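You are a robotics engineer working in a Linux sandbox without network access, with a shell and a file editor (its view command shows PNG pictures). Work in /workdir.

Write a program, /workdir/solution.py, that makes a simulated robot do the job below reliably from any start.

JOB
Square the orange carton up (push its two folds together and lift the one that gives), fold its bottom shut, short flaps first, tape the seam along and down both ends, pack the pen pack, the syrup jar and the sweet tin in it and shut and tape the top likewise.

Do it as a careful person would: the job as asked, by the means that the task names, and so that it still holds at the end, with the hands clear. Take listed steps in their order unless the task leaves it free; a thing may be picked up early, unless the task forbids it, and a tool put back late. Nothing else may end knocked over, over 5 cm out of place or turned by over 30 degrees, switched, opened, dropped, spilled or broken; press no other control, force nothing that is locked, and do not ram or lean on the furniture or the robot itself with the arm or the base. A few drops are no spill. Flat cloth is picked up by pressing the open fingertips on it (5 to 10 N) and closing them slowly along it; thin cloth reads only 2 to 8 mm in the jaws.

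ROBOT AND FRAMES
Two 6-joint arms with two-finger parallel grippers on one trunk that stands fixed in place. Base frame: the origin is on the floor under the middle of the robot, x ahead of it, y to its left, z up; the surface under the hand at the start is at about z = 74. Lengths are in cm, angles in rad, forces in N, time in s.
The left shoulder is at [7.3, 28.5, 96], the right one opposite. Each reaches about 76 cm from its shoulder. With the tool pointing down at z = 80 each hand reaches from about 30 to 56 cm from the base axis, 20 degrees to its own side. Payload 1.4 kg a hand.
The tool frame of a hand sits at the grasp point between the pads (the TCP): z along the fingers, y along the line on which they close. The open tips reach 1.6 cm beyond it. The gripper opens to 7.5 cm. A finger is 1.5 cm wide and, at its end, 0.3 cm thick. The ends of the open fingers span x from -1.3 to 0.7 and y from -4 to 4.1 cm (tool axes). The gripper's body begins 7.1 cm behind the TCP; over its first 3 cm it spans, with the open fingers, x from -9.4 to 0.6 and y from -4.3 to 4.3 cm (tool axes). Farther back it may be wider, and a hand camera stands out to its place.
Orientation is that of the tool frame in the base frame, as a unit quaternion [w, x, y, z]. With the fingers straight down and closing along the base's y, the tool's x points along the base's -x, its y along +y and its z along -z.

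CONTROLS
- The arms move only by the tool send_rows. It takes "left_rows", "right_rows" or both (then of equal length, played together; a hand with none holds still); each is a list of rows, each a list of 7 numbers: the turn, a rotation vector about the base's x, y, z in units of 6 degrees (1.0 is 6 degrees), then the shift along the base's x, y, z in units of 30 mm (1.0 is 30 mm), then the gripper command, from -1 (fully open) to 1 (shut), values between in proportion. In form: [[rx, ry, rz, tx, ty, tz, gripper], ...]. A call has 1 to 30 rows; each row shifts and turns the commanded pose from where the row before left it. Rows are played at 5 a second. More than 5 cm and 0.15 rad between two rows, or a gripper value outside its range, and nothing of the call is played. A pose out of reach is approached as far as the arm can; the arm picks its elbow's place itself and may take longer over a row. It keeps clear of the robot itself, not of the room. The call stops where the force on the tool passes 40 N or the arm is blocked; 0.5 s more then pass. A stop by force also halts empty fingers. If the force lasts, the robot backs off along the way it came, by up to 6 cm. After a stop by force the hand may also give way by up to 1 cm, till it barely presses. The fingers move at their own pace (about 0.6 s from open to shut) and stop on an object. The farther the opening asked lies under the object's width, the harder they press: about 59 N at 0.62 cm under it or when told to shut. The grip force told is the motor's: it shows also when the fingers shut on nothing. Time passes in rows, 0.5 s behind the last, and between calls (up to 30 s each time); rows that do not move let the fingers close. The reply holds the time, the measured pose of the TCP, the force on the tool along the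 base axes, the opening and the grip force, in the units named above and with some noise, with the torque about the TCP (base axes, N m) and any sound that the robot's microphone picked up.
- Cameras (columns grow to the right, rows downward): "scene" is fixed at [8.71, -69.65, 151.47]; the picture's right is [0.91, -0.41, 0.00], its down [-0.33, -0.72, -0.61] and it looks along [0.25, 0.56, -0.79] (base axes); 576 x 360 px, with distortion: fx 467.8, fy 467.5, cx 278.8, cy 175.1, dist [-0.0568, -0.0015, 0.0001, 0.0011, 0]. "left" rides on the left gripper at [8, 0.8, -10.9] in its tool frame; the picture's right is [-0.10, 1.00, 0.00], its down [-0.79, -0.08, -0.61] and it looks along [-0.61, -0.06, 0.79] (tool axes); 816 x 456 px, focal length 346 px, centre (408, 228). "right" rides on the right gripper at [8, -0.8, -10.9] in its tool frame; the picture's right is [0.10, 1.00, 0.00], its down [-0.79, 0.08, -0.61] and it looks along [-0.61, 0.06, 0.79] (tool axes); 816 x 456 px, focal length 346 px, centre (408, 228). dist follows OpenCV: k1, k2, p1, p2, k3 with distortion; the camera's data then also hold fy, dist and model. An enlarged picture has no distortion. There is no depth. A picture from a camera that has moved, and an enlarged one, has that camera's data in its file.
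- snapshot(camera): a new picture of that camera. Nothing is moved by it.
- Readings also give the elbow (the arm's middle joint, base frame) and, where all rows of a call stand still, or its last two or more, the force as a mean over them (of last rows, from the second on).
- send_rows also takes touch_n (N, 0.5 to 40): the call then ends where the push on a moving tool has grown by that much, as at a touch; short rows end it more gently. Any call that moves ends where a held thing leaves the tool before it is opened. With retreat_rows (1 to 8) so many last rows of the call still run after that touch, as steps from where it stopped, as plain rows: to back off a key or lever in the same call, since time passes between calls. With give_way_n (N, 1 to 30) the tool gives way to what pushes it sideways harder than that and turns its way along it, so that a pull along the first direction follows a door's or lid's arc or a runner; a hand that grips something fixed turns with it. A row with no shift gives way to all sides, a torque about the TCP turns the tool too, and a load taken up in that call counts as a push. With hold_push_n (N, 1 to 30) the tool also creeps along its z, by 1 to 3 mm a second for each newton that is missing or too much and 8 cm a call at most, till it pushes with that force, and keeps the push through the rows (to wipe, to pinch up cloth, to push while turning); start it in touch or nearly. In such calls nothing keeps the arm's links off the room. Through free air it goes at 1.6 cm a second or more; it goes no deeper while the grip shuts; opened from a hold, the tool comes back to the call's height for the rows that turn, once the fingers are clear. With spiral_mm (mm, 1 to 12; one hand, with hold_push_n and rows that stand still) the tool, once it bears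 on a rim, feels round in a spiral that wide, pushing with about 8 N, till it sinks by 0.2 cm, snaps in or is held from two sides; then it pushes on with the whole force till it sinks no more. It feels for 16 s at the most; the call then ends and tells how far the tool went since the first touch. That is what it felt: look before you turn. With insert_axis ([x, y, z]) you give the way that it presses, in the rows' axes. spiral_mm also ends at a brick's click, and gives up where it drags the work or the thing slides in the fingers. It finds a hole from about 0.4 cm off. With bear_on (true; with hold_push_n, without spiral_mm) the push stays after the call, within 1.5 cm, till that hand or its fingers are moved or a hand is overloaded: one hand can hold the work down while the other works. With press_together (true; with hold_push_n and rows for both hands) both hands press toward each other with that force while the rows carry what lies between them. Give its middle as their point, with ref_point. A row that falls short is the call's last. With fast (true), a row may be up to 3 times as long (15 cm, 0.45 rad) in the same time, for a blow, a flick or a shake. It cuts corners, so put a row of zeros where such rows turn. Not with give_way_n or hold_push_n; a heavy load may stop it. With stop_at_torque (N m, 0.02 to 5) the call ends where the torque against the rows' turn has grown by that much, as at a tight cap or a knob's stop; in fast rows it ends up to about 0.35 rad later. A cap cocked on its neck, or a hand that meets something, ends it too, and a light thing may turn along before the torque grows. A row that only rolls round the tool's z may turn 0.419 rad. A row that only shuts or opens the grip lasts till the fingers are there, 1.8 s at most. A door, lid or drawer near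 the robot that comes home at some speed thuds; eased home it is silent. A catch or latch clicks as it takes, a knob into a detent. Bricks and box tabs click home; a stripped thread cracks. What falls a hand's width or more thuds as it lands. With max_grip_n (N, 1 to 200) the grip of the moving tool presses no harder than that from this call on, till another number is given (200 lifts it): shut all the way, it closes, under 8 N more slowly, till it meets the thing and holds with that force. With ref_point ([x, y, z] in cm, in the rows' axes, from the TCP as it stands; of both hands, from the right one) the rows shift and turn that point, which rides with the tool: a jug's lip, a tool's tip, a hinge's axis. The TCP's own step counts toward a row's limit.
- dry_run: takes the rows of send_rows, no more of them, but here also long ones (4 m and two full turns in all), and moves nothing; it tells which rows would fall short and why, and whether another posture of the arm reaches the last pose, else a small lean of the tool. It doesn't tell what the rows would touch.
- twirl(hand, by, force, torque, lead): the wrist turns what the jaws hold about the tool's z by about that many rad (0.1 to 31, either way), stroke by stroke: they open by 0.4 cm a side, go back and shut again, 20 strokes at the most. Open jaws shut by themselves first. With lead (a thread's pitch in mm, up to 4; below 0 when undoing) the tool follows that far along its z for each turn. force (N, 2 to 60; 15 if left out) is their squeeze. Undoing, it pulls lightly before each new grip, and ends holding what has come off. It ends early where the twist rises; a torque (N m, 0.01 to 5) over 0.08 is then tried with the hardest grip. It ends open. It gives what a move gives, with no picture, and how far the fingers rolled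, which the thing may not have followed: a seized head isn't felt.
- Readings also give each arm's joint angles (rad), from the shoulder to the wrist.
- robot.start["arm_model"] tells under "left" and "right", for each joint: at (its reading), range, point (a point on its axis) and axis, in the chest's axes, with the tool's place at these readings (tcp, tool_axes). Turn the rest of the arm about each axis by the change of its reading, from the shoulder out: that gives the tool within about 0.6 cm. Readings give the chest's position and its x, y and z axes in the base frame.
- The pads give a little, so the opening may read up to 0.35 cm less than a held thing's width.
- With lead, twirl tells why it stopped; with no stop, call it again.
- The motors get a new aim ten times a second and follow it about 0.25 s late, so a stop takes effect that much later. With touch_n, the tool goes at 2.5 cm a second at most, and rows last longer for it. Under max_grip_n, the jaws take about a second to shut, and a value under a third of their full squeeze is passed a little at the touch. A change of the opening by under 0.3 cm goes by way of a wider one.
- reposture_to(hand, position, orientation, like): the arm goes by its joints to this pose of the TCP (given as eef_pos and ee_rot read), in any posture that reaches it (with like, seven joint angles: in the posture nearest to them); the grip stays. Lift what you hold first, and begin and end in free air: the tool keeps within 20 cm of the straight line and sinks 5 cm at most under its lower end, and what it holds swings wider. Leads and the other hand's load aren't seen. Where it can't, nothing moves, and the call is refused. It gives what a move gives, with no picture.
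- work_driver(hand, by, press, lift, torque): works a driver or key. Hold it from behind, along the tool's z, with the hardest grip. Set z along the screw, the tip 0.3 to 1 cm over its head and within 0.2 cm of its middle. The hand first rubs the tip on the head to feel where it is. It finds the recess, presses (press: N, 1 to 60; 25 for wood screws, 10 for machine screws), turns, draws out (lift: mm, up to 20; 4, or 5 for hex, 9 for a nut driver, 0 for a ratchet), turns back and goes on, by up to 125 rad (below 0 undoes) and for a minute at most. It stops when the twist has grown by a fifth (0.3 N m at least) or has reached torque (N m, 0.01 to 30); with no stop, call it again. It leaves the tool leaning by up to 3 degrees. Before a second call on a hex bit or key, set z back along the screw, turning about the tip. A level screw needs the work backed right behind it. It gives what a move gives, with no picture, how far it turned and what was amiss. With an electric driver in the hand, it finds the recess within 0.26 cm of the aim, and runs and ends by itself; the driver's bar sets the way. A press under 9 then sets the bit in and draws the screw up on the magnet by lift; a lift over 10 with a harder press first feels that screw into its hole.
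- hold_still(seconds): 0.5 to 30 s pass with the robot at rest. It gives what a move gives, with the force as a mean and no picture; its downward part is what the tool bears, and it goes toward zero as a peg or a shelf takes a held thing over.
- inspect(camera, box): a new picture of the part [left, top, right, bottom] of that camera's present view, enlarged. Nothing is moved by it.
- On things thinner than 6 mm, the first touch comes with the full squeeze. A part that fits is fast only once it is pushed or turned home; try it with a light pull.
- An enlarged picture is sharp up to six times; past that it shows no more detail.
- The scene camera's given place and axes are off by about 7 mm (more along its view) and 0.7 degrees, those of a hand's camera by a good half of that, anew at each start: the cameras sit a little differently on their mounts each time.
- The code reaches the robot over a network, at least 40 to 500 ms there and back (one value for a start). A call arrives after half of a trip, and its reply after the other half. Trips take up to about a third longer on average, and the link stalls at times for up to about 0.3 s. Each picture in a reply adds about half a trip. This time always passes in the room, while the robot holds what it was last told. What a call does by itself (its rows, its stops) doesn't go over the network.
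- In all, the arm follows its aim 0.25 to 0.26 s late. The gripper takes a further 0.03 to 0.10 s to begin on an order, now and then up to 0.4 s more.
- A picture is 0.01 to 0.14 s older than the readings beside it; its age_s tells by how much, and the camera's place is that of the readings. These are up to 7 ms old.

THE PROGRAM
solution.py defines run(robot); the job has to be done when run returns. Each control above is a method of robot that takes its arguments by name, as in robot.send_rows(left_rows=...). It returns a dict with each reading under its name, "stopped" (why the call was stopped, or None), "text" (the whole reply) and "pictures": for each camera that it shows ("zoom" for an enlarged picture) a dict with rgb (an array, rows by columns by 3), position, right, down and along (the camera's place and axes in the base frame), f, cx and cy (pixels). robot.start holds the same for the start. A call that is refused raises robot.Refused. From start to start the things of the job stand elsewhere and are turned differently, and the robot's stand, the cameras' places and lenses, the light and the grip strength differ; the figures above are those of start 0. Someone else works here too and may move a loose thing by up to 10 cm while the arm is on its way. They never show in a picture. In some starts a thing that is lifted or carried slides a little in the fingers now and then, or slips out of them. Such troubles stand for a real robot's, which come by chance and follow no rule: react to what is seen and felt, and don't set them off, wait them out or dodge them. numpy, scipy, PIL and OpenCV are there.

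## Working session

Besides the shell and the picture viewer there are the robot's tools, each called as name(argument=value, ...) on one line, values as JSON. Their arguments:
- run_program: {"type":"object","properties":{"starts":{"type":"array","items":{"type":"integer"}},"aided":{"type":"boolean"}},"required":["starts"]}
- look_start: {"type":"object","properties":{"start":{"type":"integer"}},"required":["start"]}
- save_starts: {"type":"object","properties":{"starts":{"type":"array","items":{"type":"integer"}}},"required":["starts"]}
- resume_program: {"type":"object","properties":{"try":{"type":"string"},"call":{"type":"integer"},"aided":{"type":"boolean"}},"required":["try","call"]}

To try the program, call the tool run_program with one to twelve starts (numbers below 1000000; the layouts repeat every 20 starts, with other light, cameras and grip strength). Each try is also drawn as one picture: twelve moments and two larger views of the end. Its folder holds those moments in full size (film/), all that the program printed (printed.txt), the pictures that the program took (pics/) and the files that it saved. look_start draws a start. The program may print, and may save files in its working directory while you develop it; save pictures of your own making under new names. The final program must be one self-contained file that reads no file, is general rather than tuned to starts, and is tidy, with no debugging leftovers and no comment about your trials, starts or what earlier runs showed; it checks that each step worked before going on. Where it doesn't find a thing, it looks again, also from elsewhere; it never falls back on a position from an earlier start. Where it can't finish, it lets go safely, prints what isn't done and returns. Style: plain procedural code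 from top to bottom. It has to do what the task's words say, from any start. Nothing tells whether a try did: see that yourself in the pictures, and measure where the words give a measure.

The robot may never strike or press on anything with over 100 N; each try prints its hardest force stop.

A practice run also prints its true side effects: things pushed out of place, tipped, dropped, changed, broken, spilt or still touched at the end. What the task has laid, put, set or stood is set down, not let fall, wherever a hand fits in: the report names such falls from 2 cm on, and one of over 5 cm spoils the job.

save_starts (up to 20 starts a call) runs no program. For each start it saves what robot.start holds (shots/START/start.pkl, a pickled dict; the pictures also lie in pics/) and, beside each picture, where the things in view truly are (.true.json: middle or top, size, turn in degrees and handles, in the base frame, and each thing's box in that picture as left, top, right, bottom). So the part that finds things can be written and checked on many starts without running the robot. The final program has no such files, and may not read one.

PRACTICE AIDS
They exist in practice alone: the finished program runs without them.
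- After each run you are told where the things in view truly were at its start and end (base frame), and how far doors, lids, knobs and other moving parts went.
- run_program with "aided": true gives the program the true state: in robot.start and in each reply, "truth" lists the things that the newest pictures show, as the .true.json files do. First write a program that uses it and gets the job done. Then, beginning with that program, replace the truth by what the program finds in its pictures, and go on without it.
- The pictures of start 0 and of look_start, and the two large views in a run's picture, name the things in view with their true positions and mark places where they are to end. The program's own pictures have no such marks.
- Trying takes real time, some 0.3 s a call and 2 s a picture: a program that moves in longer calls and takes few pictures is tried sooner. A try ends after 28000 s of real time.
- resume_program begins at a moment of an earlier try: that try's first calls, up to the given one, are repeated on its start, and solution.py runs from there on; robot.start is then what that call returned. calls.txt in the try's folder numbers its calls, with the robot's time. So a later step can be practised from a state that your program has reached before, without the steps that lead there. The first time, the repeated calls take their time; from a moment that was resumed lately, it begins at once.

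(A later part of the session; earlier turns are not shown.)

run_program(starts=[0,4,5,6,13,19], aided=true)

```text
start 0: the program ran to its end; ended at 112 s after 81 calls; force stops 0; side effects: none; picture: runs/058_start0/film.png
truly, at the start (base frame, cm): orange carton middle [31.5, -17.5, 74.2], turned -90.0 degrees; pen pack middle [38.4, 0.1, 75.1], turned -3.0 degrees; orange carton inside top [26.5, -17.5, 81.8], turned -90.0 degrees; syrup jar middle [19.3, 6.8, 75.9], turned 12.0 degrees; sweet tin middle [32.1, 18.5, 75.4], turned 17.0 degrees; orange carton back wall middle [31.5, -32.5, 75.1], turned to 178.0 degrees (shut 90.0, open 0.0); orange carton left bottom flap middle [22.5, -14.5, 74.8], turned to 0.0 degrees (shut 90.0, open 0.0); orange carton left wall middle [31.5, -14.5, 74.8], turned to 2.0 degrees (shut 90.0, open 0.0); orange carton back bottom flap middle [22.1, -32.5, 75.1], turned to 0.0 degrees (shut 90.0, open 0.0); orange carton right wall middle [31.5, -35.5, 74.4], turned to 2.0 degrees (shut 90.0, open 0.0); orange carton back top flap middle [40.9, -32.5, 75.1], turned to 0.0 degrees (shut 90.0, open 0.0); orange carton front bottom flap middle [22.1, -17.5, 74.2], turned to 0.0 degrees (shut 90.0, open 0.0); orange carton front top flap middle [40.9, -17.5, 74.2], turned to 0.0 degrees (shut 90.0, open 0.0); orange carton left top flap middle [40.5, -14.5, 74.8], turned to 0.0 degrees (shut 90.0, open 0.0); orange carton right bottom flap middle [22.5, -35.5, 74.4], turned to -0.0 degrees (shut 90.0, open 0.0); orange carton right top flap middle [40.5, -35.5, 74.4], turned to -0.0 degrees (shut 90.0, open 0.0)
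truly, at the end (base frame, cm): orange carton middle [31.5, -17.5, 74.2], turned -90.0 degrees; pen pack middle [46.6, 20.1, 75.1], turned 2.0 degrees; orange carton inside top [26.5, -17.5, 81.8], turned -90.0 degrees; syrup jar middle [19.3, 6.8, 75.9], turned 12.0 degrees; sweet tin middle [32.1, 18.5, 75.4], turned 17.0 degrees; orange carton right bottom flap middle [22.5, -35.5, 74.4], turned to -0.0 degrees (shut 90.0, open 0.0); orange carton back bottom flap middle [22.1, -32.5, 75.1], turned to 0.0 degrees (shut 90.0, open 0.0); orange carton right wall middle [31.5, -35.5, 74.4], turned to 2.0 degrees (shut 90.0, open 0.0); orange carton back wall middle [31.5, -32.5, 75.1], turned to 178.0 degrees (shut 90.0, open 0.0); red tape gun middle [34.9, -58.8, 76.9], turned 5.0 degrees; orange carton left bottom flap middle [22.5, -14.5, 74.8], turned to 0.0 degrees (shut 90.0, open 0.0); orange carton right top flap middle [40.5, -35.5, 74.4], turned to -0.0 degrees (shut 90.0, open 0.0); orange carton back top flap middle [40.9, -32.5, 75.1], turned to 0.0 degrees (shut 90.0, open 0.0); orange carton left wall middle [31.5, -14.5, 74.8], turned to 2.0 degrees (shut 90.0, open 0.0); orange carton front bottom flap middle [22.1, -17.5, 74.2], turned to 0.0 degrees (shut 90.0, open 0.0); orange carton left top flap middle [40.5, -14.5, 74.8], turned to 0.0 degrees (shut 90.0, open 0.0)
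truly, parts that move: orange carton back wall turns from 90 (shut) to 0 (open) degrees: 178 at the start, 178 to 178 on the way, 178 at the end; orange carton left bottom flap turns from 90 (shut) to 0 (open) degrees: 0 at the start, 0 to 0 on the way, 0 at the end; orange carton left wall turns from 90 (shut) to 0 (open) degrees: 2 at the start, 2 to 2 on the way, 2 at the end; orange carton back bottom flap turns from 90 (shut) to 0 (open) degrees: 0 at the start, 0 to 0 on the way, 0 at the end; orange carton right wall turns from 90 (shut) to 0 (open) degrees: 2 at the start, 2 to 2 on the way, 2 at the end; orange carton back top flap turns from 90 (shut) to 0 (open) degrees: 0 at the start, 0 to 0 on the way, 0 at the end; orange carton front bottom flap turns from 90 (shut) to 0 (open) degrees: 0 at the start, 0 to 0 on the way, 0 at the end; orange carton front top flap turns from 90 (shut) to 0 (open) degrees: 0 at the start, 0 to 0 on the way, 0 at the end

start 4: the program ran to its end; ended at 219 s after 164 calls; force stops 0; side effects: none; picture: runs/058_start4/film.png
truly, at the start (base frame, cm): orange carton middle [39.0, -9.3, 74.2], turned -95.0 degrees; pen pack middle [37.7, 11.9, 75.1], turned -137.0 degrees; orange carton inside top [34.1, -8.8, 81.8], turned -95.0 degrees; syrup jar middle [63.6, 18.1, 75.9], turned -62.0 degrees; sweet tin middle [55.0, 23.4, 75.4], turned 67.0 degrees; orange carton left bottom flap middle [30.3, -5.5, 74.8], turned to 0.0 degrees (shut 90.0, open 0.0); orange carton front bottom flap middle [29.7, -8.5, 74.2], turned to 0.0 degrees (shut 90.0, open 0.0); orange carton left wall middle [39.3, -6.2, 74.8], turned to 2.0 degrees (shut 90.0, open 0.0); orange carton back bottom flap middle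 [28.4, -23.4, 75.1], turned to 0.0 degrees (shut 90.0, open 0.0); orange carton right bottom flap middle [28.6, -26.4, 74.4], turned to -0.0 degrees (shut 90.0, open 0.0); orange carton back wall middle [37.8, -24.2, 75.1], turned to 178.0 degrees (shut 90.0, open 0.0); orange carton left top flap middle [48.2, -7.0, 74.8], turned to 0.0 degrees (shut 90.0, open 0.0); orange carton right wall middle [37.5, -27.2, 74.4], turned to 2.0 degrees (shut 90.0, open 0.0); orange carton front top flap middle [48.4, -10.0, 74.2], turned to 0.0 degrees (shut 90.0, open 0.0); orange carton back top flap middle [47.1, -25.0, 75.1], turned to 0.0 degrees (shut 90.0, open 0.0); orange carton right top flap middle [46.5, -27.9, 74.4], turned to -0.0 degrees (shut 90.0, open 0.0)
truly, at the end (base frame, cm): orange carton middle [51.1, 0.6, 87.1], turned 143.0 degrees; pen pack middle [38.6, 23.7, 75.1], turned 2.0 degrees; syrup jar middle [55.8, 16.1, 75.9], turned -67.0 degrees; sweet tin middle [55.0, 23.4, 75.4], turned 67.0 degrees; orange carton back bottom flap middle [37.8, -7.1, 96.5], turned to 0.0 degrees (shut 90.0, open 0.0); orange carton right bottom flap middle [36.0, 3.3, 96.1], turned to 0.1 degrees (shut 90.0, open 0.0); orange carton back wall middle [37.8, -7.1, 87.1], turned to 113.4 degrees (shut 90.0, open 0.0); orange carton right wall middle [36.0, 3.3, 87.1], turned to 66.6 degrees (shut 90.0, open 0.0); orange carton left bottom flap middle [52.9, -9.7, 96.1], turned to 0.0 degrees (shut 90.0, open 0.0); orange carton front bottom flap middle [51.1, 0.6, 96.5], turned to 0.2 degrees (shut 90.0, open 0.0); orange carton back top flap middle [37.8, -7.1, 77.8], turned to 0.2 degrees (shut 90.0, open 0.0); orange carton left wall middle [52.9, -9.7, 87.1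], turned to 66.6 degrees (shut 90.0, open 0.0); orange carton right top flap middle [36.0, 3.3, 78.2], turned to 0.5 degrees (shut 90.0, open 0.0); orange carton left top flap middle [52.9, -9.7, 78.2], turned to 0.0 degrees (shut 90.0, open 0.0); orange carton front top flap middle [51.0, 0.6, 77.8], turned to 1.2 degrees (shut 90.0, open 0.0)
truly, parts that move: orange carton left bottom flap turns from 90 (shut) to 0 (open) degrees: 0 at the start, 0 to 0 on the way, 0 at the end; orange carton front bottom flap turns from 90 (shut) to 0 (open) degrees: 0 at the start, 0 to 0.2 on the way, 0.2 at the end; orange carton left wall turns from 90 (shut) to 0 (open) degrees: 2 at the start, 2 to 134.6 on the way, 66.6 at the end; orange carton back bottom flap turns from 90 (shut) to 0 (open) degrees: 0 at the start, 0 to 0 on the way, 0 at the end; orange carton right bottom flap turns from 90 (shut) to 0 (open) degrees: -0 at the start, -0 to 0.1 on the way, 0.1 at the end; orange carton back wall turns from 90 (shut) to 0 (open) degrees: 178 at the start, 45.4 to 178 on the way, 113.4 at the end; orange carton left top flap turns from 90 (shut) to 0 (open) degrees: 0 at the start, 0 to 0 on the way, 0 at the end; orange carton right wall turns from 90 (shut) to 0 (open) degrees: 2 at the start, 2 to 134.6 on the way, 66.6 at the end

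start 5: the program ran to its end; ended at 483 s after 217 calls; force stops 0; side effects: none; picture: runs/058_start5/film.png
truly, at the start (base frame, cm): orange carton middle [48.9, -13.7, 74.2], turned -81.0 degrees; pen pack middle [61.1, 6.4, 75.1], turned -178.0 degrees; orange carton inside top [44.0, -14.5, 81.8], turned -81.0 degrees; syrup jar middle [50.7, 20.3, 75.9], turned 130.0 degrees; sweet tin middle [47.5, 2.7, 75.4], turned -25.0 degrees; orange carton front bottom flap middle [39.7, -15.2, 74.2], turned to 0.0 degrees (shut 90.0, open 0.0); orange carton left bottom flap middle [39.6, -12.2, 74.8], turned to 0.0 degrees (shut 90.0, open 0.0); orange carton back bottom flap middle [42.1, -30.0, 75.1], turned to 0.0 degrees (shut 90.0, open 0.0); orange carton left wall middle [48.5, -10.7, 74.8], turned to 2.0 degrees (shut 90.0, open 0.0); orange carton back wall middle [51.3, -28.5, 75.1], turned to 178.0 degrees (shut 90.0, open 0.0); orange carton right wall middle [51.8, -31.5, 74.4], turned to 2.0 degrees (shut 90.0, open 0.0); orange carton left top flap middle [57.3, -9.3, 74.8], turned to 0.0 degrees (shut 90.0, open 0.0); orange carton front top flap middle [58.2, -12.2, 74.2], turned to 0.0 degrees (shut 90.0, open 0.0); orange carton back top flap middle [60.6, -27.0, 75.1], turned to 0.0 degrees (shut 90.0, open 0.0); red tape gun middle [47.9, -56.4, 76.9], turned -21.0 degrees
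truly, at the end (base frame, cm): orange carton middle [56.0, 9.1, 87.1], turned 164.0 degrees; pen pack middle [36.0, 20.2, 75.1], turned -178.0 degrees; syrup jar middle [50.7, 20.3, 75.9], turned 130.0 degrees; sweet tin middle [58.1, 16.5, 75.4], turned -7.0 degrees; orange carton right bottom flap middle [40.7, 6.3, 96.1], turned to 0.5 degrees (shut 90.0, open 0.0); orange carton back bottom flap middle [45.9, -2.3, 96.5], turned to 1.3 degrees (shut 90.0, open 0.0); orange carton right wall middle [40.7, 6.3, 87.1], turned to 64.0 degrees (shut 90.0, open 0.0); orange carton back wall middle [45.9, -2.4, 87.1], turned to 116.0 degrees (shut 90.0, open 0.0); orange carton right top flap middle [40.7, 6.3, 78.2], turned to 0.1 degrees (shut 90.0, open 0.0); orange carton back top flap middle [45.9, -2.4, 77.8], turned to 0.6 degrees (shut 90.0, open 0.0); orange carton front bottom flap middle [55.9, 9.1, 96.5], turned to 1.3 degrees (shut 90.0, open 0.0); orange carton left bottom flap middle [61.2, 0.4, 96.1], turned to 0.1 degrees (shut 90.0, open 0.0); orange carton left wall middle [61.2, 0.4, 87.1], turned to 64.0 degrees (shut 90.0, open 0.0); orange carton front top flap middle [55.9, 9.1, 77.8], turned to 0.8 degrees (shut 90.0, open 0.0)
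truly, parts that move: orange carton front bottom flap turns from 90 (shut) to 0 (open) degrees: 0 at the start, 0 to 1.4 on the way, 1.3 at the end; orange carton left bottom flap turns from 90 (shut) to 0 (open) degrees: 0 at the start, -1.7 to 14.8 on the way, 0.1 at the end; orange carton back bottom flap turns from 90 (shut) to 0 (open) degrees: 0 at the start, -1.5 to 1.6 on the way, 1.3 at the end; orange carton left wall turns from 90 (shut) to 0 (open) degrees: 2 at the start, 2 to 129.5 on the way, 64 at the end; orange carton back wall turns from 90 (shut) to 0 (open) degrees: 178 at the start, 50.5 to 178 on the way, 116 at the end; orange carton right wall turns from 90 (shut) to 0 (open) degrees: 2 at the start, 2 to 129.5 on the way, 64 at the end; orange carton left top flap turns from 90 (shut) to 0 (open) degrees: 0 at the start, 0 to 0.1 on the way, 0.1 at the end; orange carton front top flap turns from 90 (shut) to 0 (open) degrees: 0 at the start, 0 to 3.9 on the way, 0.8 at the end

start 6: the program ran to its end; ended at 4 s after 3 calls; force stops 0; side effects: none; picture: runs/058_start6/film.png
truly, at the start (base frame, cm): pen pack middle [59.3, 13.6, 75.1], turned -83.0 degrees; orange carton inside top [37.9, -21.3, 81.8], turned -102.0 degrees; syrup jar middle [34.2, 9.0, 75.9], turned 12.0 degrees; sweet tin middle [57.2, -6.3, 75.4], turned -74.0 degrees; orange carton left bottom flap middle [34.6, -17.5, 74.8], turned to 0.0 degrees (shut 90.0, open 0.0); orange carton front bottom flap middle [33.6, -20.3, 74.2], turned to 0.0 degrees (shut 90.0, open 0.0); orange carton back bottom flap middle [30.4, -35.0, 75.1], turned to 0.0 degrees (shut 90.0, open 0.0); orange carton left wall middle [43.4, -19.4, 74.8],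 turned to 2.0 degrees (shut 90.0, open 0.0); orange carton back wall middle [39.5, -37.0, 75.1], turned to 178.0 degrees (shut 90.0, open 0.0); orange carton right bottom flap middle [30.1, -38.0, 74.4], turned to -0.0 degrees (shut 90.0, open 0.0); orange carton right wall middle [38.9, -39.9, 74.4], turned to 2.0 degrees (shut 90.0, open 0.0); orange carton left top flap middle [52.2, -21.3, 74.8], turned to 0.0 degrees (shut 90.0, open 0.0); orange carton front top flap middle [51.9, -24.4, 74.2], turned to 0.0 degrees (shut 90.0, open 0.0); orange carton back top flap middle [48.7, -39.0, 75.1], turned to 0.0 degrees (shut 90.0, open 0.0); orange carton right top flap middle [47.7, -41.9, 74.4], turned to -0.0 degrees (shut 90.0, open 0.0)
truly, at the end (base frame, cm): orange carton middle [42.8, -22.3, 74.2], turned -102.0 degrees; pen pack middle [59.3, 13.6, 75.1], turned -83.0 degrees; orange carton inside top [37.9, -21.3, 81.8], turned -102.0 degrees; syrup jar middle [34.2, 9.0, 75.9], turned 12.0 degrees; sweet tin middle [57.2, -6.3, 75.4], turned -74.0 degrees; orange carton right bottom flap middle [30.1, -38.0, 74.4], turned to -0.0 degrees (shut 90.0, open 0.0); orange carton back bottom flap middle [30.4, -35.0, 75.1], turned to 0.0 degrees (shut 90.0, open 0.0); orange carton right wall middle [38.9, -39.9, 74.4], turned to 2.0 degrees (shut 90.0, open 0.0); orange carton back wall middle [39.5, -37.0, 75.1], turned to 178.0 degrees (shut 90.0, open 0.0); orange carton right top flap middle [47.7, -41.9, 74.4], turned to -0.0 degrees (shut 90.0, open 0.0); orange carton back top flap middle [48.7, -39.0, 75.1], turned to 0.0 degrees (shut 90.0, open 0.0); orange carton front bottom flap middle [33.6, -20.3, 74.2], turned to 0.0 degrees (shut 90.0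, open 0.0); orange carton left bottom flap middle [34.6, -17.5, 74.8], turned to 0.0 degrees (shut 90.0, open 0.0); orange carton left wall middle [43.4, -19.4, 74.8], turned to 2.0 degrees (shut 90.0, open 0.0)
truly, parts that move: orange carton left bottom flap turns from 90 (shut) to 0 (open) degrees: 0 at the start, 0 to 0 on the way, 0 at the end; orange carton front bottom flap turns from 90 (shut) to 0 (open) degrees: 0 at the start, 0 to 0 on the way, 0 at the end; orange carton back bottom flap turns from 90 (shut) to 0 (open) degrees: 0 at the start, 0 to 0 on the way, 0 at the end; orange carton left wall turns from 90 (shut) to 0 (open) degrees: 2 at the start, 2 to 2 on the way, 2 at the end; orange carton back wall turns from 90 (shut) to 0 (open) degrees: 178 at the start, 178 to 178 on the way, 178 at the end; orange carton right bottom flap turns from 90 (shut) to 0 (open) degrees: -0 at the start, -0 to -0 on the way, -0 at the end; orange carton right wall turns from 90 (shut) to 0 (open) degrees: 2 at the start, 2 to 2 on the way, 2 at the end; orange carton left top flap turns from 90 (shut) to 0 (open) degrees: 0 at the start, 0 to 0 on the way, 0 at the end

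start 13: the program ran to its end; ended at 128 s after 101 calls; force stops 0; side effects: none; picture: runs/058_start13/film.png
truly, at the start (base frame, cm): orange carton middle [31.0, -22.0, 74.2], turned -111.0 degrees; pen pack middle [38.6, 19.8, 75.1], turned 7.0 degrees; orange carton inside top [26.4, -20.3, 81.8], turned -111.0 degrees; syrup jar middle [20.5, 9.9, 75.9], turned -8.0 degrees; sweet tin middle [32.1, 3.2, 75.4], turned -7.0 degrees; orange carton left wall middle [32.1, -19.2, 74.8], turned to 2.0 degrees (shut 90.0, open 0.0); orange carton back wall middle [25.6, -36.0, 75.1], turned to 178.0 degrees (shut 90.0, open 0.0); orange carton left bottom flap middle [23.7, -16.0, 74.8], turned to 0.0 degrees (shut 90.0, open 0.0); orange carton left top flap middle [40.5, -22.5, 74.8], turned to 0.0 degrees (shut 90.0, open 0.0); orange carton front bottom flap middle [22.3, -18.7, 74.2], turned to 0.0 degrees (shut 90.0, open 0.0); orange carton front top flap middle [39.8, -25.4, 74.2], turned to 0.0 degrees (shut 90.0, open 0.0); orange carton back bottom flap middle [16.9, -32.6, 75.1], turned to 0.0 degrees (shut 90.0, open 0.0); orange carton back top flap middle [34.4, -39.4, 75.1], turned to 0.0 degrees (shut 90.0, open 0.0); orange carton right wall middle [24.5, -38.8, 74.4], turned to 2.0 degrees (shut 90.0, open 0.0); orange carton right bottom flap middle [16.1, -35.6, 74.4], turned to -0.0 degrees (shut 90.0, open 0.0); orange carton right top flap middle [32.9, -42.1, 74.4], turned to -0.0 degrees (shut 90.0, open 0.0)
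truly, at the end (base frame, cm): orange carton middle [31.0, -22.0, 74.2], turned -111.0 degrees; pen pack middle [38.6, 19.8, 75.1], turned 7.0 degrees; orange carton inside top [26.4, -20.3, 81.8], turned -111.0 degrees; syrup jar middle [20.5, 9.9, 75.9], turned -8.0 degrees; sweet tin middle [32.1, 3.2, 75.4], turned -7.0 degrees; orange carton right wall middle [24.5, -38.8, 74.4], turned to 2.0 degrees (shut 90.0, open 0.0); orange carton back wall middle [25.6, -36.0, 75.1], turned to 178.0 degrees (shut 90.0, open 0.0); orange carton right bottom flap middle [16.1, -35.6, 74.4], turned to -0.0 degrees (shut 90.0, open 0.0); orange carton back bottom flap middle [16.9, -32.6, 75.1], turned to 0.0 degrees (shut 90.0, open 0.0); orange carton right top flap middle [32.9, -42.1, 74.4], turned to -0.0 degrees (shut 90.0, open 0.0); orange carton back top flap middle [34.4, -39.4, 75.1], turned to 0.0 degrees (shut 90.0, open 0.0); orange carton left bottom flap middle [23.7, -16.0, 74.8], turned to 0.0 degrees (shut 90.0, open 0.0); red tape gun middle [43.4, -57.5, 76.9], turned 7.0 degrees; orange carton front bottom flap middle [22.3, -18.7, 74.2], turned to 0.0 degrees (shut 90.0, open 0.0); orange carton front top flap middle [39.8, -25.4, 74.2], turned to 0.0 degrees (shut 90.0, open 0.0); orange carton left wall middle [32.1, -19.2, 74.8], turned to 2.0 degrees (shut 90.0, open 0.0)
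truly, parts that move: orange carton left wall turns from 90 (shut) to 0 (open) degrees: 2 at the start, 2 to 2 on the way, 2 at the end; orange carton back wall turns from 90 (shut) to 0 (open) degrees: 178 at the start, 178 to 178 on the way, 178 at the end; orange carton left bottom flap turns from 90 (shut) to 0 (open) degrees: 0 at the start, 0 to 0 on the way, 0 at the end; orange carton left top flap turns from 90 (shut) to 0 (open) degrees: 0 at the start, 0 to 0 on the way, 0 at the end; orange carton front bottom flap turns from 90 (shut) to 0 (open) degrees: 0 at the start, 0 to 0 on the way, 0 at the end; orange carton front top flap turns from 90 (shut) to 0 (open) degrees: 0 at the start, 0 to 0 on the way, 0 at the end; orange carton back bottom flap turns from 90 (shut) to 0 (open) degrees: 0 at the start, 0 to 0 on the way, 0 at the end; orange carton back top flap turns from 90 (shut) to 0 (open) degrees: 0 at the start, 0 to 0 on the way, 0 at the end

start 19: the program ran to its end; ended at 443 s after 206 calls; force stops 0; side effects: none; picture: runs/058_start19/film.png
truly, at the start (base frame, cm): pen pack middle [52.9, 9.7, 75.1], turned 44.0 degrees; orange carton inside top [28.9, -26.3, 81.8], turned -70.0 degrees; syrup jar middle [43.1, -7.9, 75.9], turned -151.0 degrees; sweet tin middle [33.7, 2.4, 75.4], turned -41.0 degrees; orange carton back bottom flap middle [29.7, -41.9, 75.1], turned to 0.0 degrees (shut 90.0, open 0.0); orange carton back wall middle [38.6, -38.7, 75.1], turned to 178.0 degrees (shut 90.0, open 0.0); orange carton front bottom flap middle [24.7, -27.8, 74.2], turned to 0.0 degrees (shut 90.0, open 0.0); orange carton left bottom flap middle [24.1, -24.8, 74.8], turned to 0.0 degrees (shut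 90.0, open 0.0); orange carton left wall middle [32.5, -21.8, 74.8], turned to 2.0 degrees (shut 90.0, open 0.0); orange carton back top flap middle [47.4, -35.6, 75.1], turned to 0.0 degrees (shut 90.0, open 0.0); orange carton front top flap middle [42.4, -21.4, 74.2], turned to 0.0 degrees (shut 90.0, open 0.0); orange carton left top flap middle [41.0, -18.7, 74.8], turned to 0.0 degrees (shut 90.0, open 0.0); red tape gun middle [40.1, -66.9, 76.9], turned 15.0 degrees; leaflet middle [71.0, -39.1, 87.3], turned -83.0 degrees
truly, at the end (base frame, cm): orange carton middle [30.5, 11.1, 87.1], turned -175.0 degrees; pen pack middle [41.8, 20.4, 75.1], turned -178.0 degrees; orange carton inside top [31.1, 3.4, 92.1], turned -175.0 degrees; sweet tin middle [58.3, 20.7, 75.4], turned -6.0 degrees; orange carton front bottom flap middle [30.5, 11.0, 96.5], turned to 0.3 degrees (shut 90.0, open 0.0); orange carton right bottom flap middle [21.2, 2.7, 96.1], turned to 0.2 degrees (shut 90.0, open 0.0); orange carton back bottom flap middle [33.2, -4.0, 96.5], turned to 1.3 degrees (shut 90.0, open 0.0); orange carton right wall middle [21.2, 2.6, 87.1], turned to 95.6 degrees (shut 90.0, open 0.0); orange carton back wall middle [33.2, -4.1, 87.1], turned to 84.4 degrees (shut 90.0, open 0.0); orange carton left bottom flap middle [42.5, 4.3, 96.1], turned to -0.0 degrees (shut 90.0, open 0.0); orange carton right top flap middle [21.1, 2.6, 78.2], turned to -1.3 degrees (shut 90.0, open 0.0); orange carton left wall middle [42.5, 4.3, 87.1], turned to 95.6 degrees (shut 90.0, open 0.0); orange carton front top flap middle [30.5, 11.0, 77.8], turned to 1.1 degrees (shut 90.0, open 0.0); orange carton back top flap middle [33.2, -4.1, 77.8], turned to 0.0 degrees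 (shut 90.0, open 0.0)
truly, parts that move: orange carton back bottom flap turns from 90 (shut) to 0 (open) degrees: 0 at the start, 0 to 1.5 on the way, 1.3 at the end; orange carton back wall turns from 90 (shut) to 0 (open) degrees: 178 at the start, 45 to 178 on the way, 84.4 at the end; orange carton front bottom flap turns from 90 (shut) to 0 (open) degrees: 0 at the start, 0 to 0.3 on the way, 0.3 at the end; orange carton left bottom flap turns from 90 (shut) to 0 (open) degrees: 0 at the start, 0 to 0 on the way, -0 at the end; orange carton left wall turns from 90 (shut) to 0 (open) degrees: 2 at the start, 2 to 135 on the way, 95.6 at the end; orange carton back top flap turns from 90 (shut) to 0 (open) degrees: 0 at the start, -0.8 to 0.2 on the way, 0 at the end; orange carton front top flap turns from 90 (shut) to 0 (open) degrees: 0 at the start, 0 to 1.5 on the way, 1.1 at the end; orange carton left top flap turns from 90 (shut) to 0 (open) degrees: 0 at the start, 0 to 0 on the way, 0 at the end
```

```bash
cd /workdir && ./lg
```

```text
#### runs/058_start0
0 == 0 0s 03:35:56|3 pen pack [38.4 0.1] -3.0|3 syrup jar [19.3 6.8] 0|3 sweet tin [32.1 18.5] 0|3 tape gun [29.6 -61.3] 5.0
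3 == 1 2s 03:36:00|10 grip pen pack 4.48|18 ! [take] {left hand out of reach, approached as far as the arm can: "row 1 (row 1: the arm would meet the robots body; short by 0.8 cm and 0.0 rad)"}|18 Trying again to move the goods aside: row 1 (row 1: the arm would meet the robots body; short by 0.8 cm and 0.0 rad).|25 pen pack [46.6 20.1] 2.0|25 syrup jar [19.3 6.8] 0|25 sweet tin [32.1 18.5] 0|26 ! [travel] {left hand out of reach, approached as far as the arm can: "row 9 (row 9: the arm would meet the robots body; short by 0.6 cm and 0.017 rad)"}|26 Trying again to move the goods aside: row 9 (row 9: the arm would meet the robots body; short by 0.6 cm and 0.017 rad).|33 pen pack [46.6 20.1] 2.0|33 syrup jar [19.3 6.8] 0|33 sweet tin [32.1 18.5] 0|34 ! [travel] {left hand out of reach, approached as far as the arm can: "row 9 (row 9: the arm would meet the robots body; short by 0.6 cm and 0.017 rad)"}|34 Trying again to move the goods aside: row 9 (row 9: the arm would meet the robots body; short by 0.6 cm and 0.017 rad).|41 pen pack [46.6 20.1] 2.0|41 syrup jar [19.3 6.8] 0|41 sweet tin [32.1 18.5] 0|42 ! [travel] {left hand out of reach, approached as far as the arm can: "row 9 (row 9: the arm would meet the robots body; short by 1.3 cm and 0.052 rad)"}|42 Trying again to move the goods aside: row 9 (row 9: the arm would meet the robots body; short by 1.3 cm and 0.052 rad).|49 pen pack [46.6 20.1] 2.0|49 syrup jar [19.3 6.8] 0|49 sweet tin [32.1 18.5] 0|50 ! [travel] {left hand out of reach, approached as far as the arm can: "row 9 (row 9: the arm would meet the robots body; short by 0.6 cm and 0.017 rad)"}|50 Trying again to move the goods aside: row 9 (row 9: the arm would meet the robots body; short by 0.6 cm and 0.017 rad).|57 pen pack [46.6 20.1] 2.0|57 syrup jar [19.3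 6.8] 0|57 sweet tin [32.1 18.5] 0|58 ! [travel] {left hand out of reach, approached as far as the arm can: "row 9 (row 9: the arm would meet the robots body; short by 1.1 cm and 0.052 rad)"}|58 Trying again to move the goods aside: row 9 (row 9: the arm would meet the robots body; short by 1.1 cm and 0.052 rad).|65 pen pack [46.6 20.1] 2.0|65 syrup jar [19.3 6.8] 0|65 sweet tin [32.1 18.5] 0|66 ! [travel] {left hand out of reach, approached as far as the arm can: "row 9 (row 9: the arm would meet the robots body; short by 0.8 cm and 0.035 rad)"}|66 Trying again to move the goods aside: row 9 (row 9: the arm would meet the robots body; short by 0.8 cm and 0.035 rad).|73 pen pack [46.6 20.1] 2.0|73 syrup jar [19.3 6.8] 0|73 sweet tin [32.1 18.5] 0|74 ! [travel] {left hand out of reach, approached as far as the arm can: "row 9 (row 9: the arm would meet the robots body; short by 0.9 cm and 0.035 rad)"}|74 Trying again to move the goods aside: row 9 (row 9: the arm would meet the robots body; short by 0.9 cm and 0.035 rad).|81 pen pack [46.6 20.1] 2.0|81 syrup jar [19.3 6.8] 0|81 sweet tin [32.1 18.5] 0|81 EXC Trouble(it did not work in several tries) [experiment:1070, steps:1037, make_room:882, attempt:874]|
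#### runs/058_start13
0 == 0 0s 03:35:32|3 pen pack [38.6 19.8] 7.0|3 syrup jar [20.5 9.9] 0|3 sweet tin [32.1 3.2] 0|3 tape gun [38.2 -60.2] 7.0
3 == 1 1s 03:35:36|7 ! [take] {left hand out of reach, approached as far as the arm can: "row 1 (row 1: the arm would meet the robots body; short by 0.8 cm and 0.0 rad)"}|7 Trying again to move the goods aside: row 1 (row 1: the arm would meet the robots body; short by 0.8 cm and 0.0 rad).|14 pen pack [38.6 19.8] 7.0|14 syrup jar [20.5 9.9] 0|14 sweet tin [32.1 3.2] 0|17 ! [take] {left hand out of reach, approached as far as the arm can: "row 2 (row 2: the arm would meet the robots body; short by 0.9 cm and 0.0 rad)"}|17 Trying again to move the goods aside: row 2 (row 2: the arm would meet the robots body; short by 0.9 cm and 0.0 rad).|24 pen pack [38.6 19.8] 7.0|24 syrup jar [20.5 9.9] 0|24 sweet tin [32.1 3.2] 0|28 ! [take] {left hand out of reach, approached as far as the arm can: "row 1 (row 1: the arm would meet the robots body; short by 0.5 cm and 0.0 rad)"}|28 Trying again to move the goods aside: row 1 (row 1: the arm would meet the robots body; short by 0.5 cm and 0.0 rad).|35 pen pack [38.6 19.8] 7.0|35 syrup jar [20.5 9.9] 0|35 sweet tin [32.1 3.2] 0|39 ! [take] {left hand out of reach, approached as far as the arm can: "row 1 (row 1: the arm would meet the robots body; short by 0.8 cm and 0.0 rad)"}|39 Trying again to move the goods aside: row 1 (row 1: the arm would meet the robots body; short by 0.8 cm and 0.0 rad).|46 pen pack [38.6 19.8] 7.0|46 syrup jar [20.5 9.9] 0|46 sweet tin [32.1 3.2] 0|50 ! [take] {left hand out of reach, approached as far as the arm can: "row 1 (row 1: the arm would meet the robots body; short by 0.4 cm and 0.0 rad)"}|50 Trying again to move the goods aside: row 1 (row 1: the arm would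 meet the robots body; short by 0.4 cm and 0.0 rad).|57 pen pack [38.6 19.8] 7.0|57 syrup jar [20.5 9.9] 0|57 sweet tin [32.1 3.2] 0|61 ! [take] {left hand out of reach, approached as far as the arm can: "row 1 (row 1: the arm would meet the robots body; short by 0.7 cm and 0.0 rad)"}|61 Trying again to move the goods aside: row 1 (row 1: the arm would meet the robots body; short by 0.7 cm and 0.0 rad).|68 pen pack [38.6 19.8] 7.0|68 syrup jar [20.5 9.9] 0|68 sweet tin [32.1 3.2] 0|72 ! [take] {left hand out of reach, approached as far as the arm can: "row 1 (row 1: the arm would meet the robots body; short by 0.6 cm and 0.0 rad)"}|72 Trying again to move the goods aside: row 1 (row 1: the arm would meet the robots body; short by 0.6 cm and 0.0 rad).|79 pen pack [38.6 19.8] 7.0|79 syrup jar [20.5 9.9] 0|79 sweet tin [32.1 3.2] 0|83 ! [take] {left hand out of reach, approached as far as the arm can: "row 1 (row 1: the arm would meet the robots body; short by 0.4 cm and 0.0 rad)"}|83 Trying again to move the goods aside: row 1 (row 1: the arm would meet the robots body; short by 0.4 cm and 0.0 rad).|90 pen pack [38.6 19.8] 7.0|90 syrup jar [20.5 9.9] 0|90 sweet tin [32.1 3.2] 0|94 ! [take] {left hand out of reach, approached as far as the arm can: "row 1 (row 1: the arm would meet the robots body; short by 0.5 cm and 0.0 rad)"}|94 Trying again to move the goods aside: row 1 (row 1: the arm would meet the robots body; short by 0.5 cm and 0.0 rad).|101 pen pack [38.6 19.8] 7.0|101 syrup jar [20.5 9.9] 0|101 sweet tin [32.1 3.2] 0|101 EXC Trouble(it did not work in several tries) [experiment:1070, steps:1037, make_room:882, attempt:874]|
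#### runs/058_start19
0 == 0 0s 03:35:57|3 pen pack [52.9 9.7] 44.0|3 syrup jar [43.1 -7.9] 0|3 sweet tin [33.7 2.4] 0|3 tape gun [35.3 -70.3] 15.0
3 == 1 2s 03:36:01|8 grip pen pack 4.46|19 grip syrup jar 4.69|29 grip sweet tin 5.07
34 == 2 61s 03:37:14|37 fla [36.1 -31.6] se20|44 fla [35.4 -11.2] se1|60 tub [34.5 -6.4] se2 sh4
60 == 3 125s 03:38:38|62 clamp 15.74|68 inv [35. 2.5] se-9 sh-6 ri1
68 == 4 147s 03:39:07|70 clamp 15.96|75 inv [37.2 2.5] se-19 sh-8 ri1|77 clamp 15.89|82 inv [37.5 2.4] se-20 sh-7 ri1|84 clamp 15.89|89 inv [37.2 2.5] se-19 sh-8 ri1|91 clamp 15.98|96 inv [37. 2.5] se-18 sh-8 ri1|96 Trying again to fold the far flap: it did not work in several tries.|101 inv [37. 2.5] se-18 sh-8 ri1|103 clamp 16.0|108 inv [37. 2.5] se-18 sh-8 ri1|110 clamp 16.02|115 inv [36.7 2.7] se-16 sh-8 ri1|117 clamp 16.02|122 inv [36.2 2.6] se-14 sh-8 ri1|124 clamp 15.99|129 inv [36.5 2.6] se-15 sh-9 ri1|129 Trying again to fold the far flap: it did not work in several tries.|134 inv [36.5 2.6] se-15 sh-9 ri1|136 clamp 16.02|141 inv [36.3 2.7] se-15 sh-8 ri1|143 clamp 13.68|143 Trying again to stand the carton at the work place: the hands did not close on the carton.|150 inv [32. 3.3] se3 sh-5 ri1|152 clamp 14.47|157 inv [36.5 2.8] se-16 sh-8 ri1|159 clamp 16.12|164 inv [36.4 2.7] se-16 sh-8 ri1|164 Trying again to fold the far flap: it did not work in several tries.|169 inv [36.4 2.7] se-16 sh-8 ri1|171 clamp 16.03|176 inv [36.5 2.7] se-16 sh-9 ri1|178 clamp 13.72|178 Trying again to stand the carton at the work place: the hands did not close on the carton.|185 inv [31.9 3.6] se3 sh-5 ri1|187 clamp 15.97|192 inv [36. 2.8] se-14 sh-8 ri1|194 clamp 13.72|194 Trying again to stand the carton at the work place: the hands did not close on the carton.|201 inv [31.9 3.5] se5 sh-6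 ri1|201 Trying again to fold the far flap: it did not work in several tries.|206 inv [31.9 3.5] se5 sh-6 ri1|206 EXC Trouble(it did not work in several tries) [experiment:1070, steps:1037, fold_flaps:910, attempt:874]|
#### runs/058_start4
0 == 0 0s 03:35:30|3 pen pack [37.7 11.9] -137.0|3 syrup jar [63.6 18.1] 0|3 sweet tin [55. 23.4] 0|3 tape gun [42.1 -57. ] 24.0
3 == 1 2s 03:35:37|8 grip pen pack 4.47|18 grip syrup jar 4.62
23 == 2 44s 03:36:28|26 fla [38.3 -16.8] se-5|32 fla [37.8 -10.8] |48 tub [37.3 -4.2] se-1 sh5
48 == 3 104s 03:37:51|50 clamp 14.87|56 inv [40.2 0.9] se-19 sh12
56 == 4 127s 03:38:20|58 clamp 12.05|58 Trying again to stand the carton at the work place: the hands did not close on the carton.|65 inv [42.8 -0.4] se-27 sh25|67 clamp 11.01|67 Trying again to stand the carton at the work place: the hands did not close on the carton.|74 inv [44.5 -3.2] se-37 sh23|74 Trying again to stand the carton at the work place: the left hand cannot reach that far.|79 inv [44.5 -3.2] se-37 sh23|79 Trying again to stand the carton at the work place: the left hand cannot reach that far.|84 inv [44.5 -3.2] se-37 sh23|84 Trying again to fold the far flap: it did not work in several tries.|89 inv [44.5 -3.2] se-37 sh23|89 Trying again to stand the carton at the work place: the left hand cannot reach that far.|94 inv [44.5 -3.2] se-37 sh23|94 Trying again to stand the carton at the work place: the left hand cannot reach that far.|99 inv [44.5 -3.2] se-37 sh23|99 Trying again to stand the carton at the work place: the left hand cannot reach that far.|104 inv [44.5 -3.2] se-37 sh23|104 Trying again to stand the carton at the work place: the left hand cannot reach that far.|109 inv [44.5 -3.2] se-37 sh23|109 Trying again to fold the far flap: it did not work in several tries.|114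 inv [44.5 -3.2] se-37 sh23|114 Trying again to stand the carton at the work place: the left hand cannot reach that far.|119 inv [44.5 -3.2] se-37 sh23|119 Trying again to stand the carton at the work place: the left hand cannot reach that far.|124 inv [44.5 -3.2] se-37 sh23|124 Trying again to stand the carton at the work place: the left hand cannot reach that far.|129 inv [44.5 -3.2] se-37 sh23|129 Trying again to stand the carton at the work place: the left hand cannot reach that far.|134 inv [44.5 -3.2] se-37 sh23|134 Trying again to fold the far flap: it did not work in several tries.|139 inv [44.5 -3.2] se-37 sh23|139 Trying again to stand the carton at the work place: the left hand cannot reach that far.|144 inv [44.5 -3.2] se-37 sh23|144 Trying again to stand the carton at the work place: the left hand cannot reach that far.|149 inv [44.5 -3.2] se-37 sh23|149 Trying again to stand the carton at the work place: the left hand cannot reach that far.|154 inv [44.5 -3.2] se-37 sh23|154 Trying again to stand the carton at the work place: the left hand cannot reach that far.|159 inv [44.5 -3.2] se-37 sh23|159 Trying again to fold the far flap: it did not work in several tries.|164 inv [44.5 -3.2] se-37 sh23|164 EXC Trouble(it did not work in several tries) [experiment:1070, steps:1037, fold_flaps:910, attempt:874]|
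#### runs/058_start5
0 == 0 0s 03:35:31|3 pen pack [61.1 6.4] -178.0|3 syrup jar [50.7 20.3] 0|3 sweet tin [47.5 2.7] 0|3 tape gun [42. -56.3] -21.0
3 == 1 2s 03:35:37|8 grip pen pack 4.48|18 grip sweet tin 5.06
23 == 2 47s 03:36:34|26 fla [50.1 -21.1] se9|32 fla [39.5 -11. ] |40 Trying again to square the carton up: the fold slipped off the fingertips.|47 fla [39.4 -9.6] |63 tub [38.5 -4.7] se3 sh11
63 == 3 146s 03:38:37|65 clamp 15.07|71 inv [37. 0.9] se-3 sh-2 ne1
71 == 4 171s 03:39:17|73 clamp 15.22|78 inv [40.7 0.5] se-31 ne1 ri1|84 inv [44.8 -3. ] se-16 sh4 fa-2 ne1 ri1|87 pinched 0.9 5.7|89 Trying again to fold the far flap: the fingers did not pinch the far flap.|94 inv [45.2 -3.2] se-13 sh7 ne1 ri-2|96 clamp 12.82|96 Trying again to stand the carton at the work place: the hands did not close on the carton.|103 inv [45.5 -0.9] se-6 sh24 ne1 ri1|105 clamp 12.74|105 Trying again to stand the carton at the work place: the hands did not close on the carton.|112 inv [45.1 2.2] se-7 sh23 ne1 ri1|114 clamp 11.1|114 Trying again to stand the carton at the work place: the hands did not close on the carton.|121 inv [45.4 2. ] se-6 sh25 ne1 le1 ri1|123 clamp 11.19|123 Trying again to stand the carton at the work place: the hands did not close on the carton.|130 inv [45.4 5.8] se-7 sh24 ne1 le1 ri1|130 Trying again to fold the far flap: it did not work in several tries.|135 inv [45.4 5.8] se-7 sh24 ne1 le1 ri1|137 clamp 11.71|137 Trying again to stand the carton at the work place: the hands did not close on the carton.|144 inv [45.6 9.1] se-14 sh23 ne1 le1 ri1|146 clamp 10.86|146 Trying again to stand the carton at the work place: the hands did not close on the carton.|153 inv [45.9 8.6] se-12 sh25 ne1 le1 ri1|155 clamp 10.84|155 Trying again to stand the carton at the work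 place: the hands did not close on the carton.|162 inv [46. 7.7] se-10 sh25 ne1 le1 ri1|164 clamp 10.91|164 Trying again to stand the carton at the work place: the hands did not close on the carton.|171 inv [46.4 8.6] se-10 sh24 ne1 le1 ri1|171 Trying again to fold the far flap: it did not work in several tries.|176 inv [46.4 8.6] se-10 sh24 ne1 le1 ri1|178 clamp 10.96|178 Trying again to stand the carton at the work place: the hands did not close on the carton.|185 inv [47.5 9.1] se-16 sh24 ne1 le1 ri1|187 clamp 10.77|187 Trying again to stand the carton at the work place: the hands did not close on the carton.|194 inv [48.2 7.3] se-17 sh25 ne1 le1 ri1|196 clamp 10.52|196 Trying again to stand the carton at the work place: the hands did not close on the carton.|203 inv [50.1 5.4] se-14 sh26 le1 ri1|205 clamp 10.65|205 Trying again to stand the carton at the work place: the hands did not close on the carton.|212 inv [51. 3.3] se-16 sh26 le1 ri1|212 Trying again to fold the far flap: it did not work in several tries.|217 inv [51. 3.3] se-16 sh26 le1 ri1|217 EXC Trouble(it did not work in several tries) [experiment:1070, steps:1037, fold_flaps:910, attempt:874]|
#### runs/058_start6
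0 == 0 0s 03:35:33|3 pen pack [59.3 13.6] -83.0|3 syrup jar [34.2 9. ] 0|3 sweet tin [57.2 -6.3] 0|3 EXC Trouble(not found tape gun) [experiment:1070, steps:1037, survey:958, find:1060]|
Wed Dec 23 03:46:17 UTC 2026
```

```bash
cd /workdir && ls && wc -l src/* dev/*
```

```text
dev
lg
mk
pics
runs
sheet
shots
solution.py
src
start0
v
  357 src/1_arm.py
   13 src/2_see.py
  604 src/3_job.py
   12 dev/calls.py
   35 dev/camerr.py
    8 dev/ed.py
   34 dev/exp_full.py
   12 dev/fitbody.py
   40 dev/fitcol.py
   52 dev/geo.py
   64 dev/harness.py
  111 dev/kin.py
   16 dev/kin0.py
   42 dev/mock.py
   19 dev/reach1.py
   16 dev/reach2.py
    9 dev/reach3.py
   23 dev/s1.py
   18 dev/s2.py
   13 dev/s3.py
   26 dev/s4.py
   21 dev/s5.py
   20 dev/s6.py
   32 dev/s7.py
   26 dev/s8.py
   16 dev/sum.py
   16 dev/t.py
   13 dev/top.py
   29 dev/truth.py
  224 dev/xlib.py
 1921 total
```

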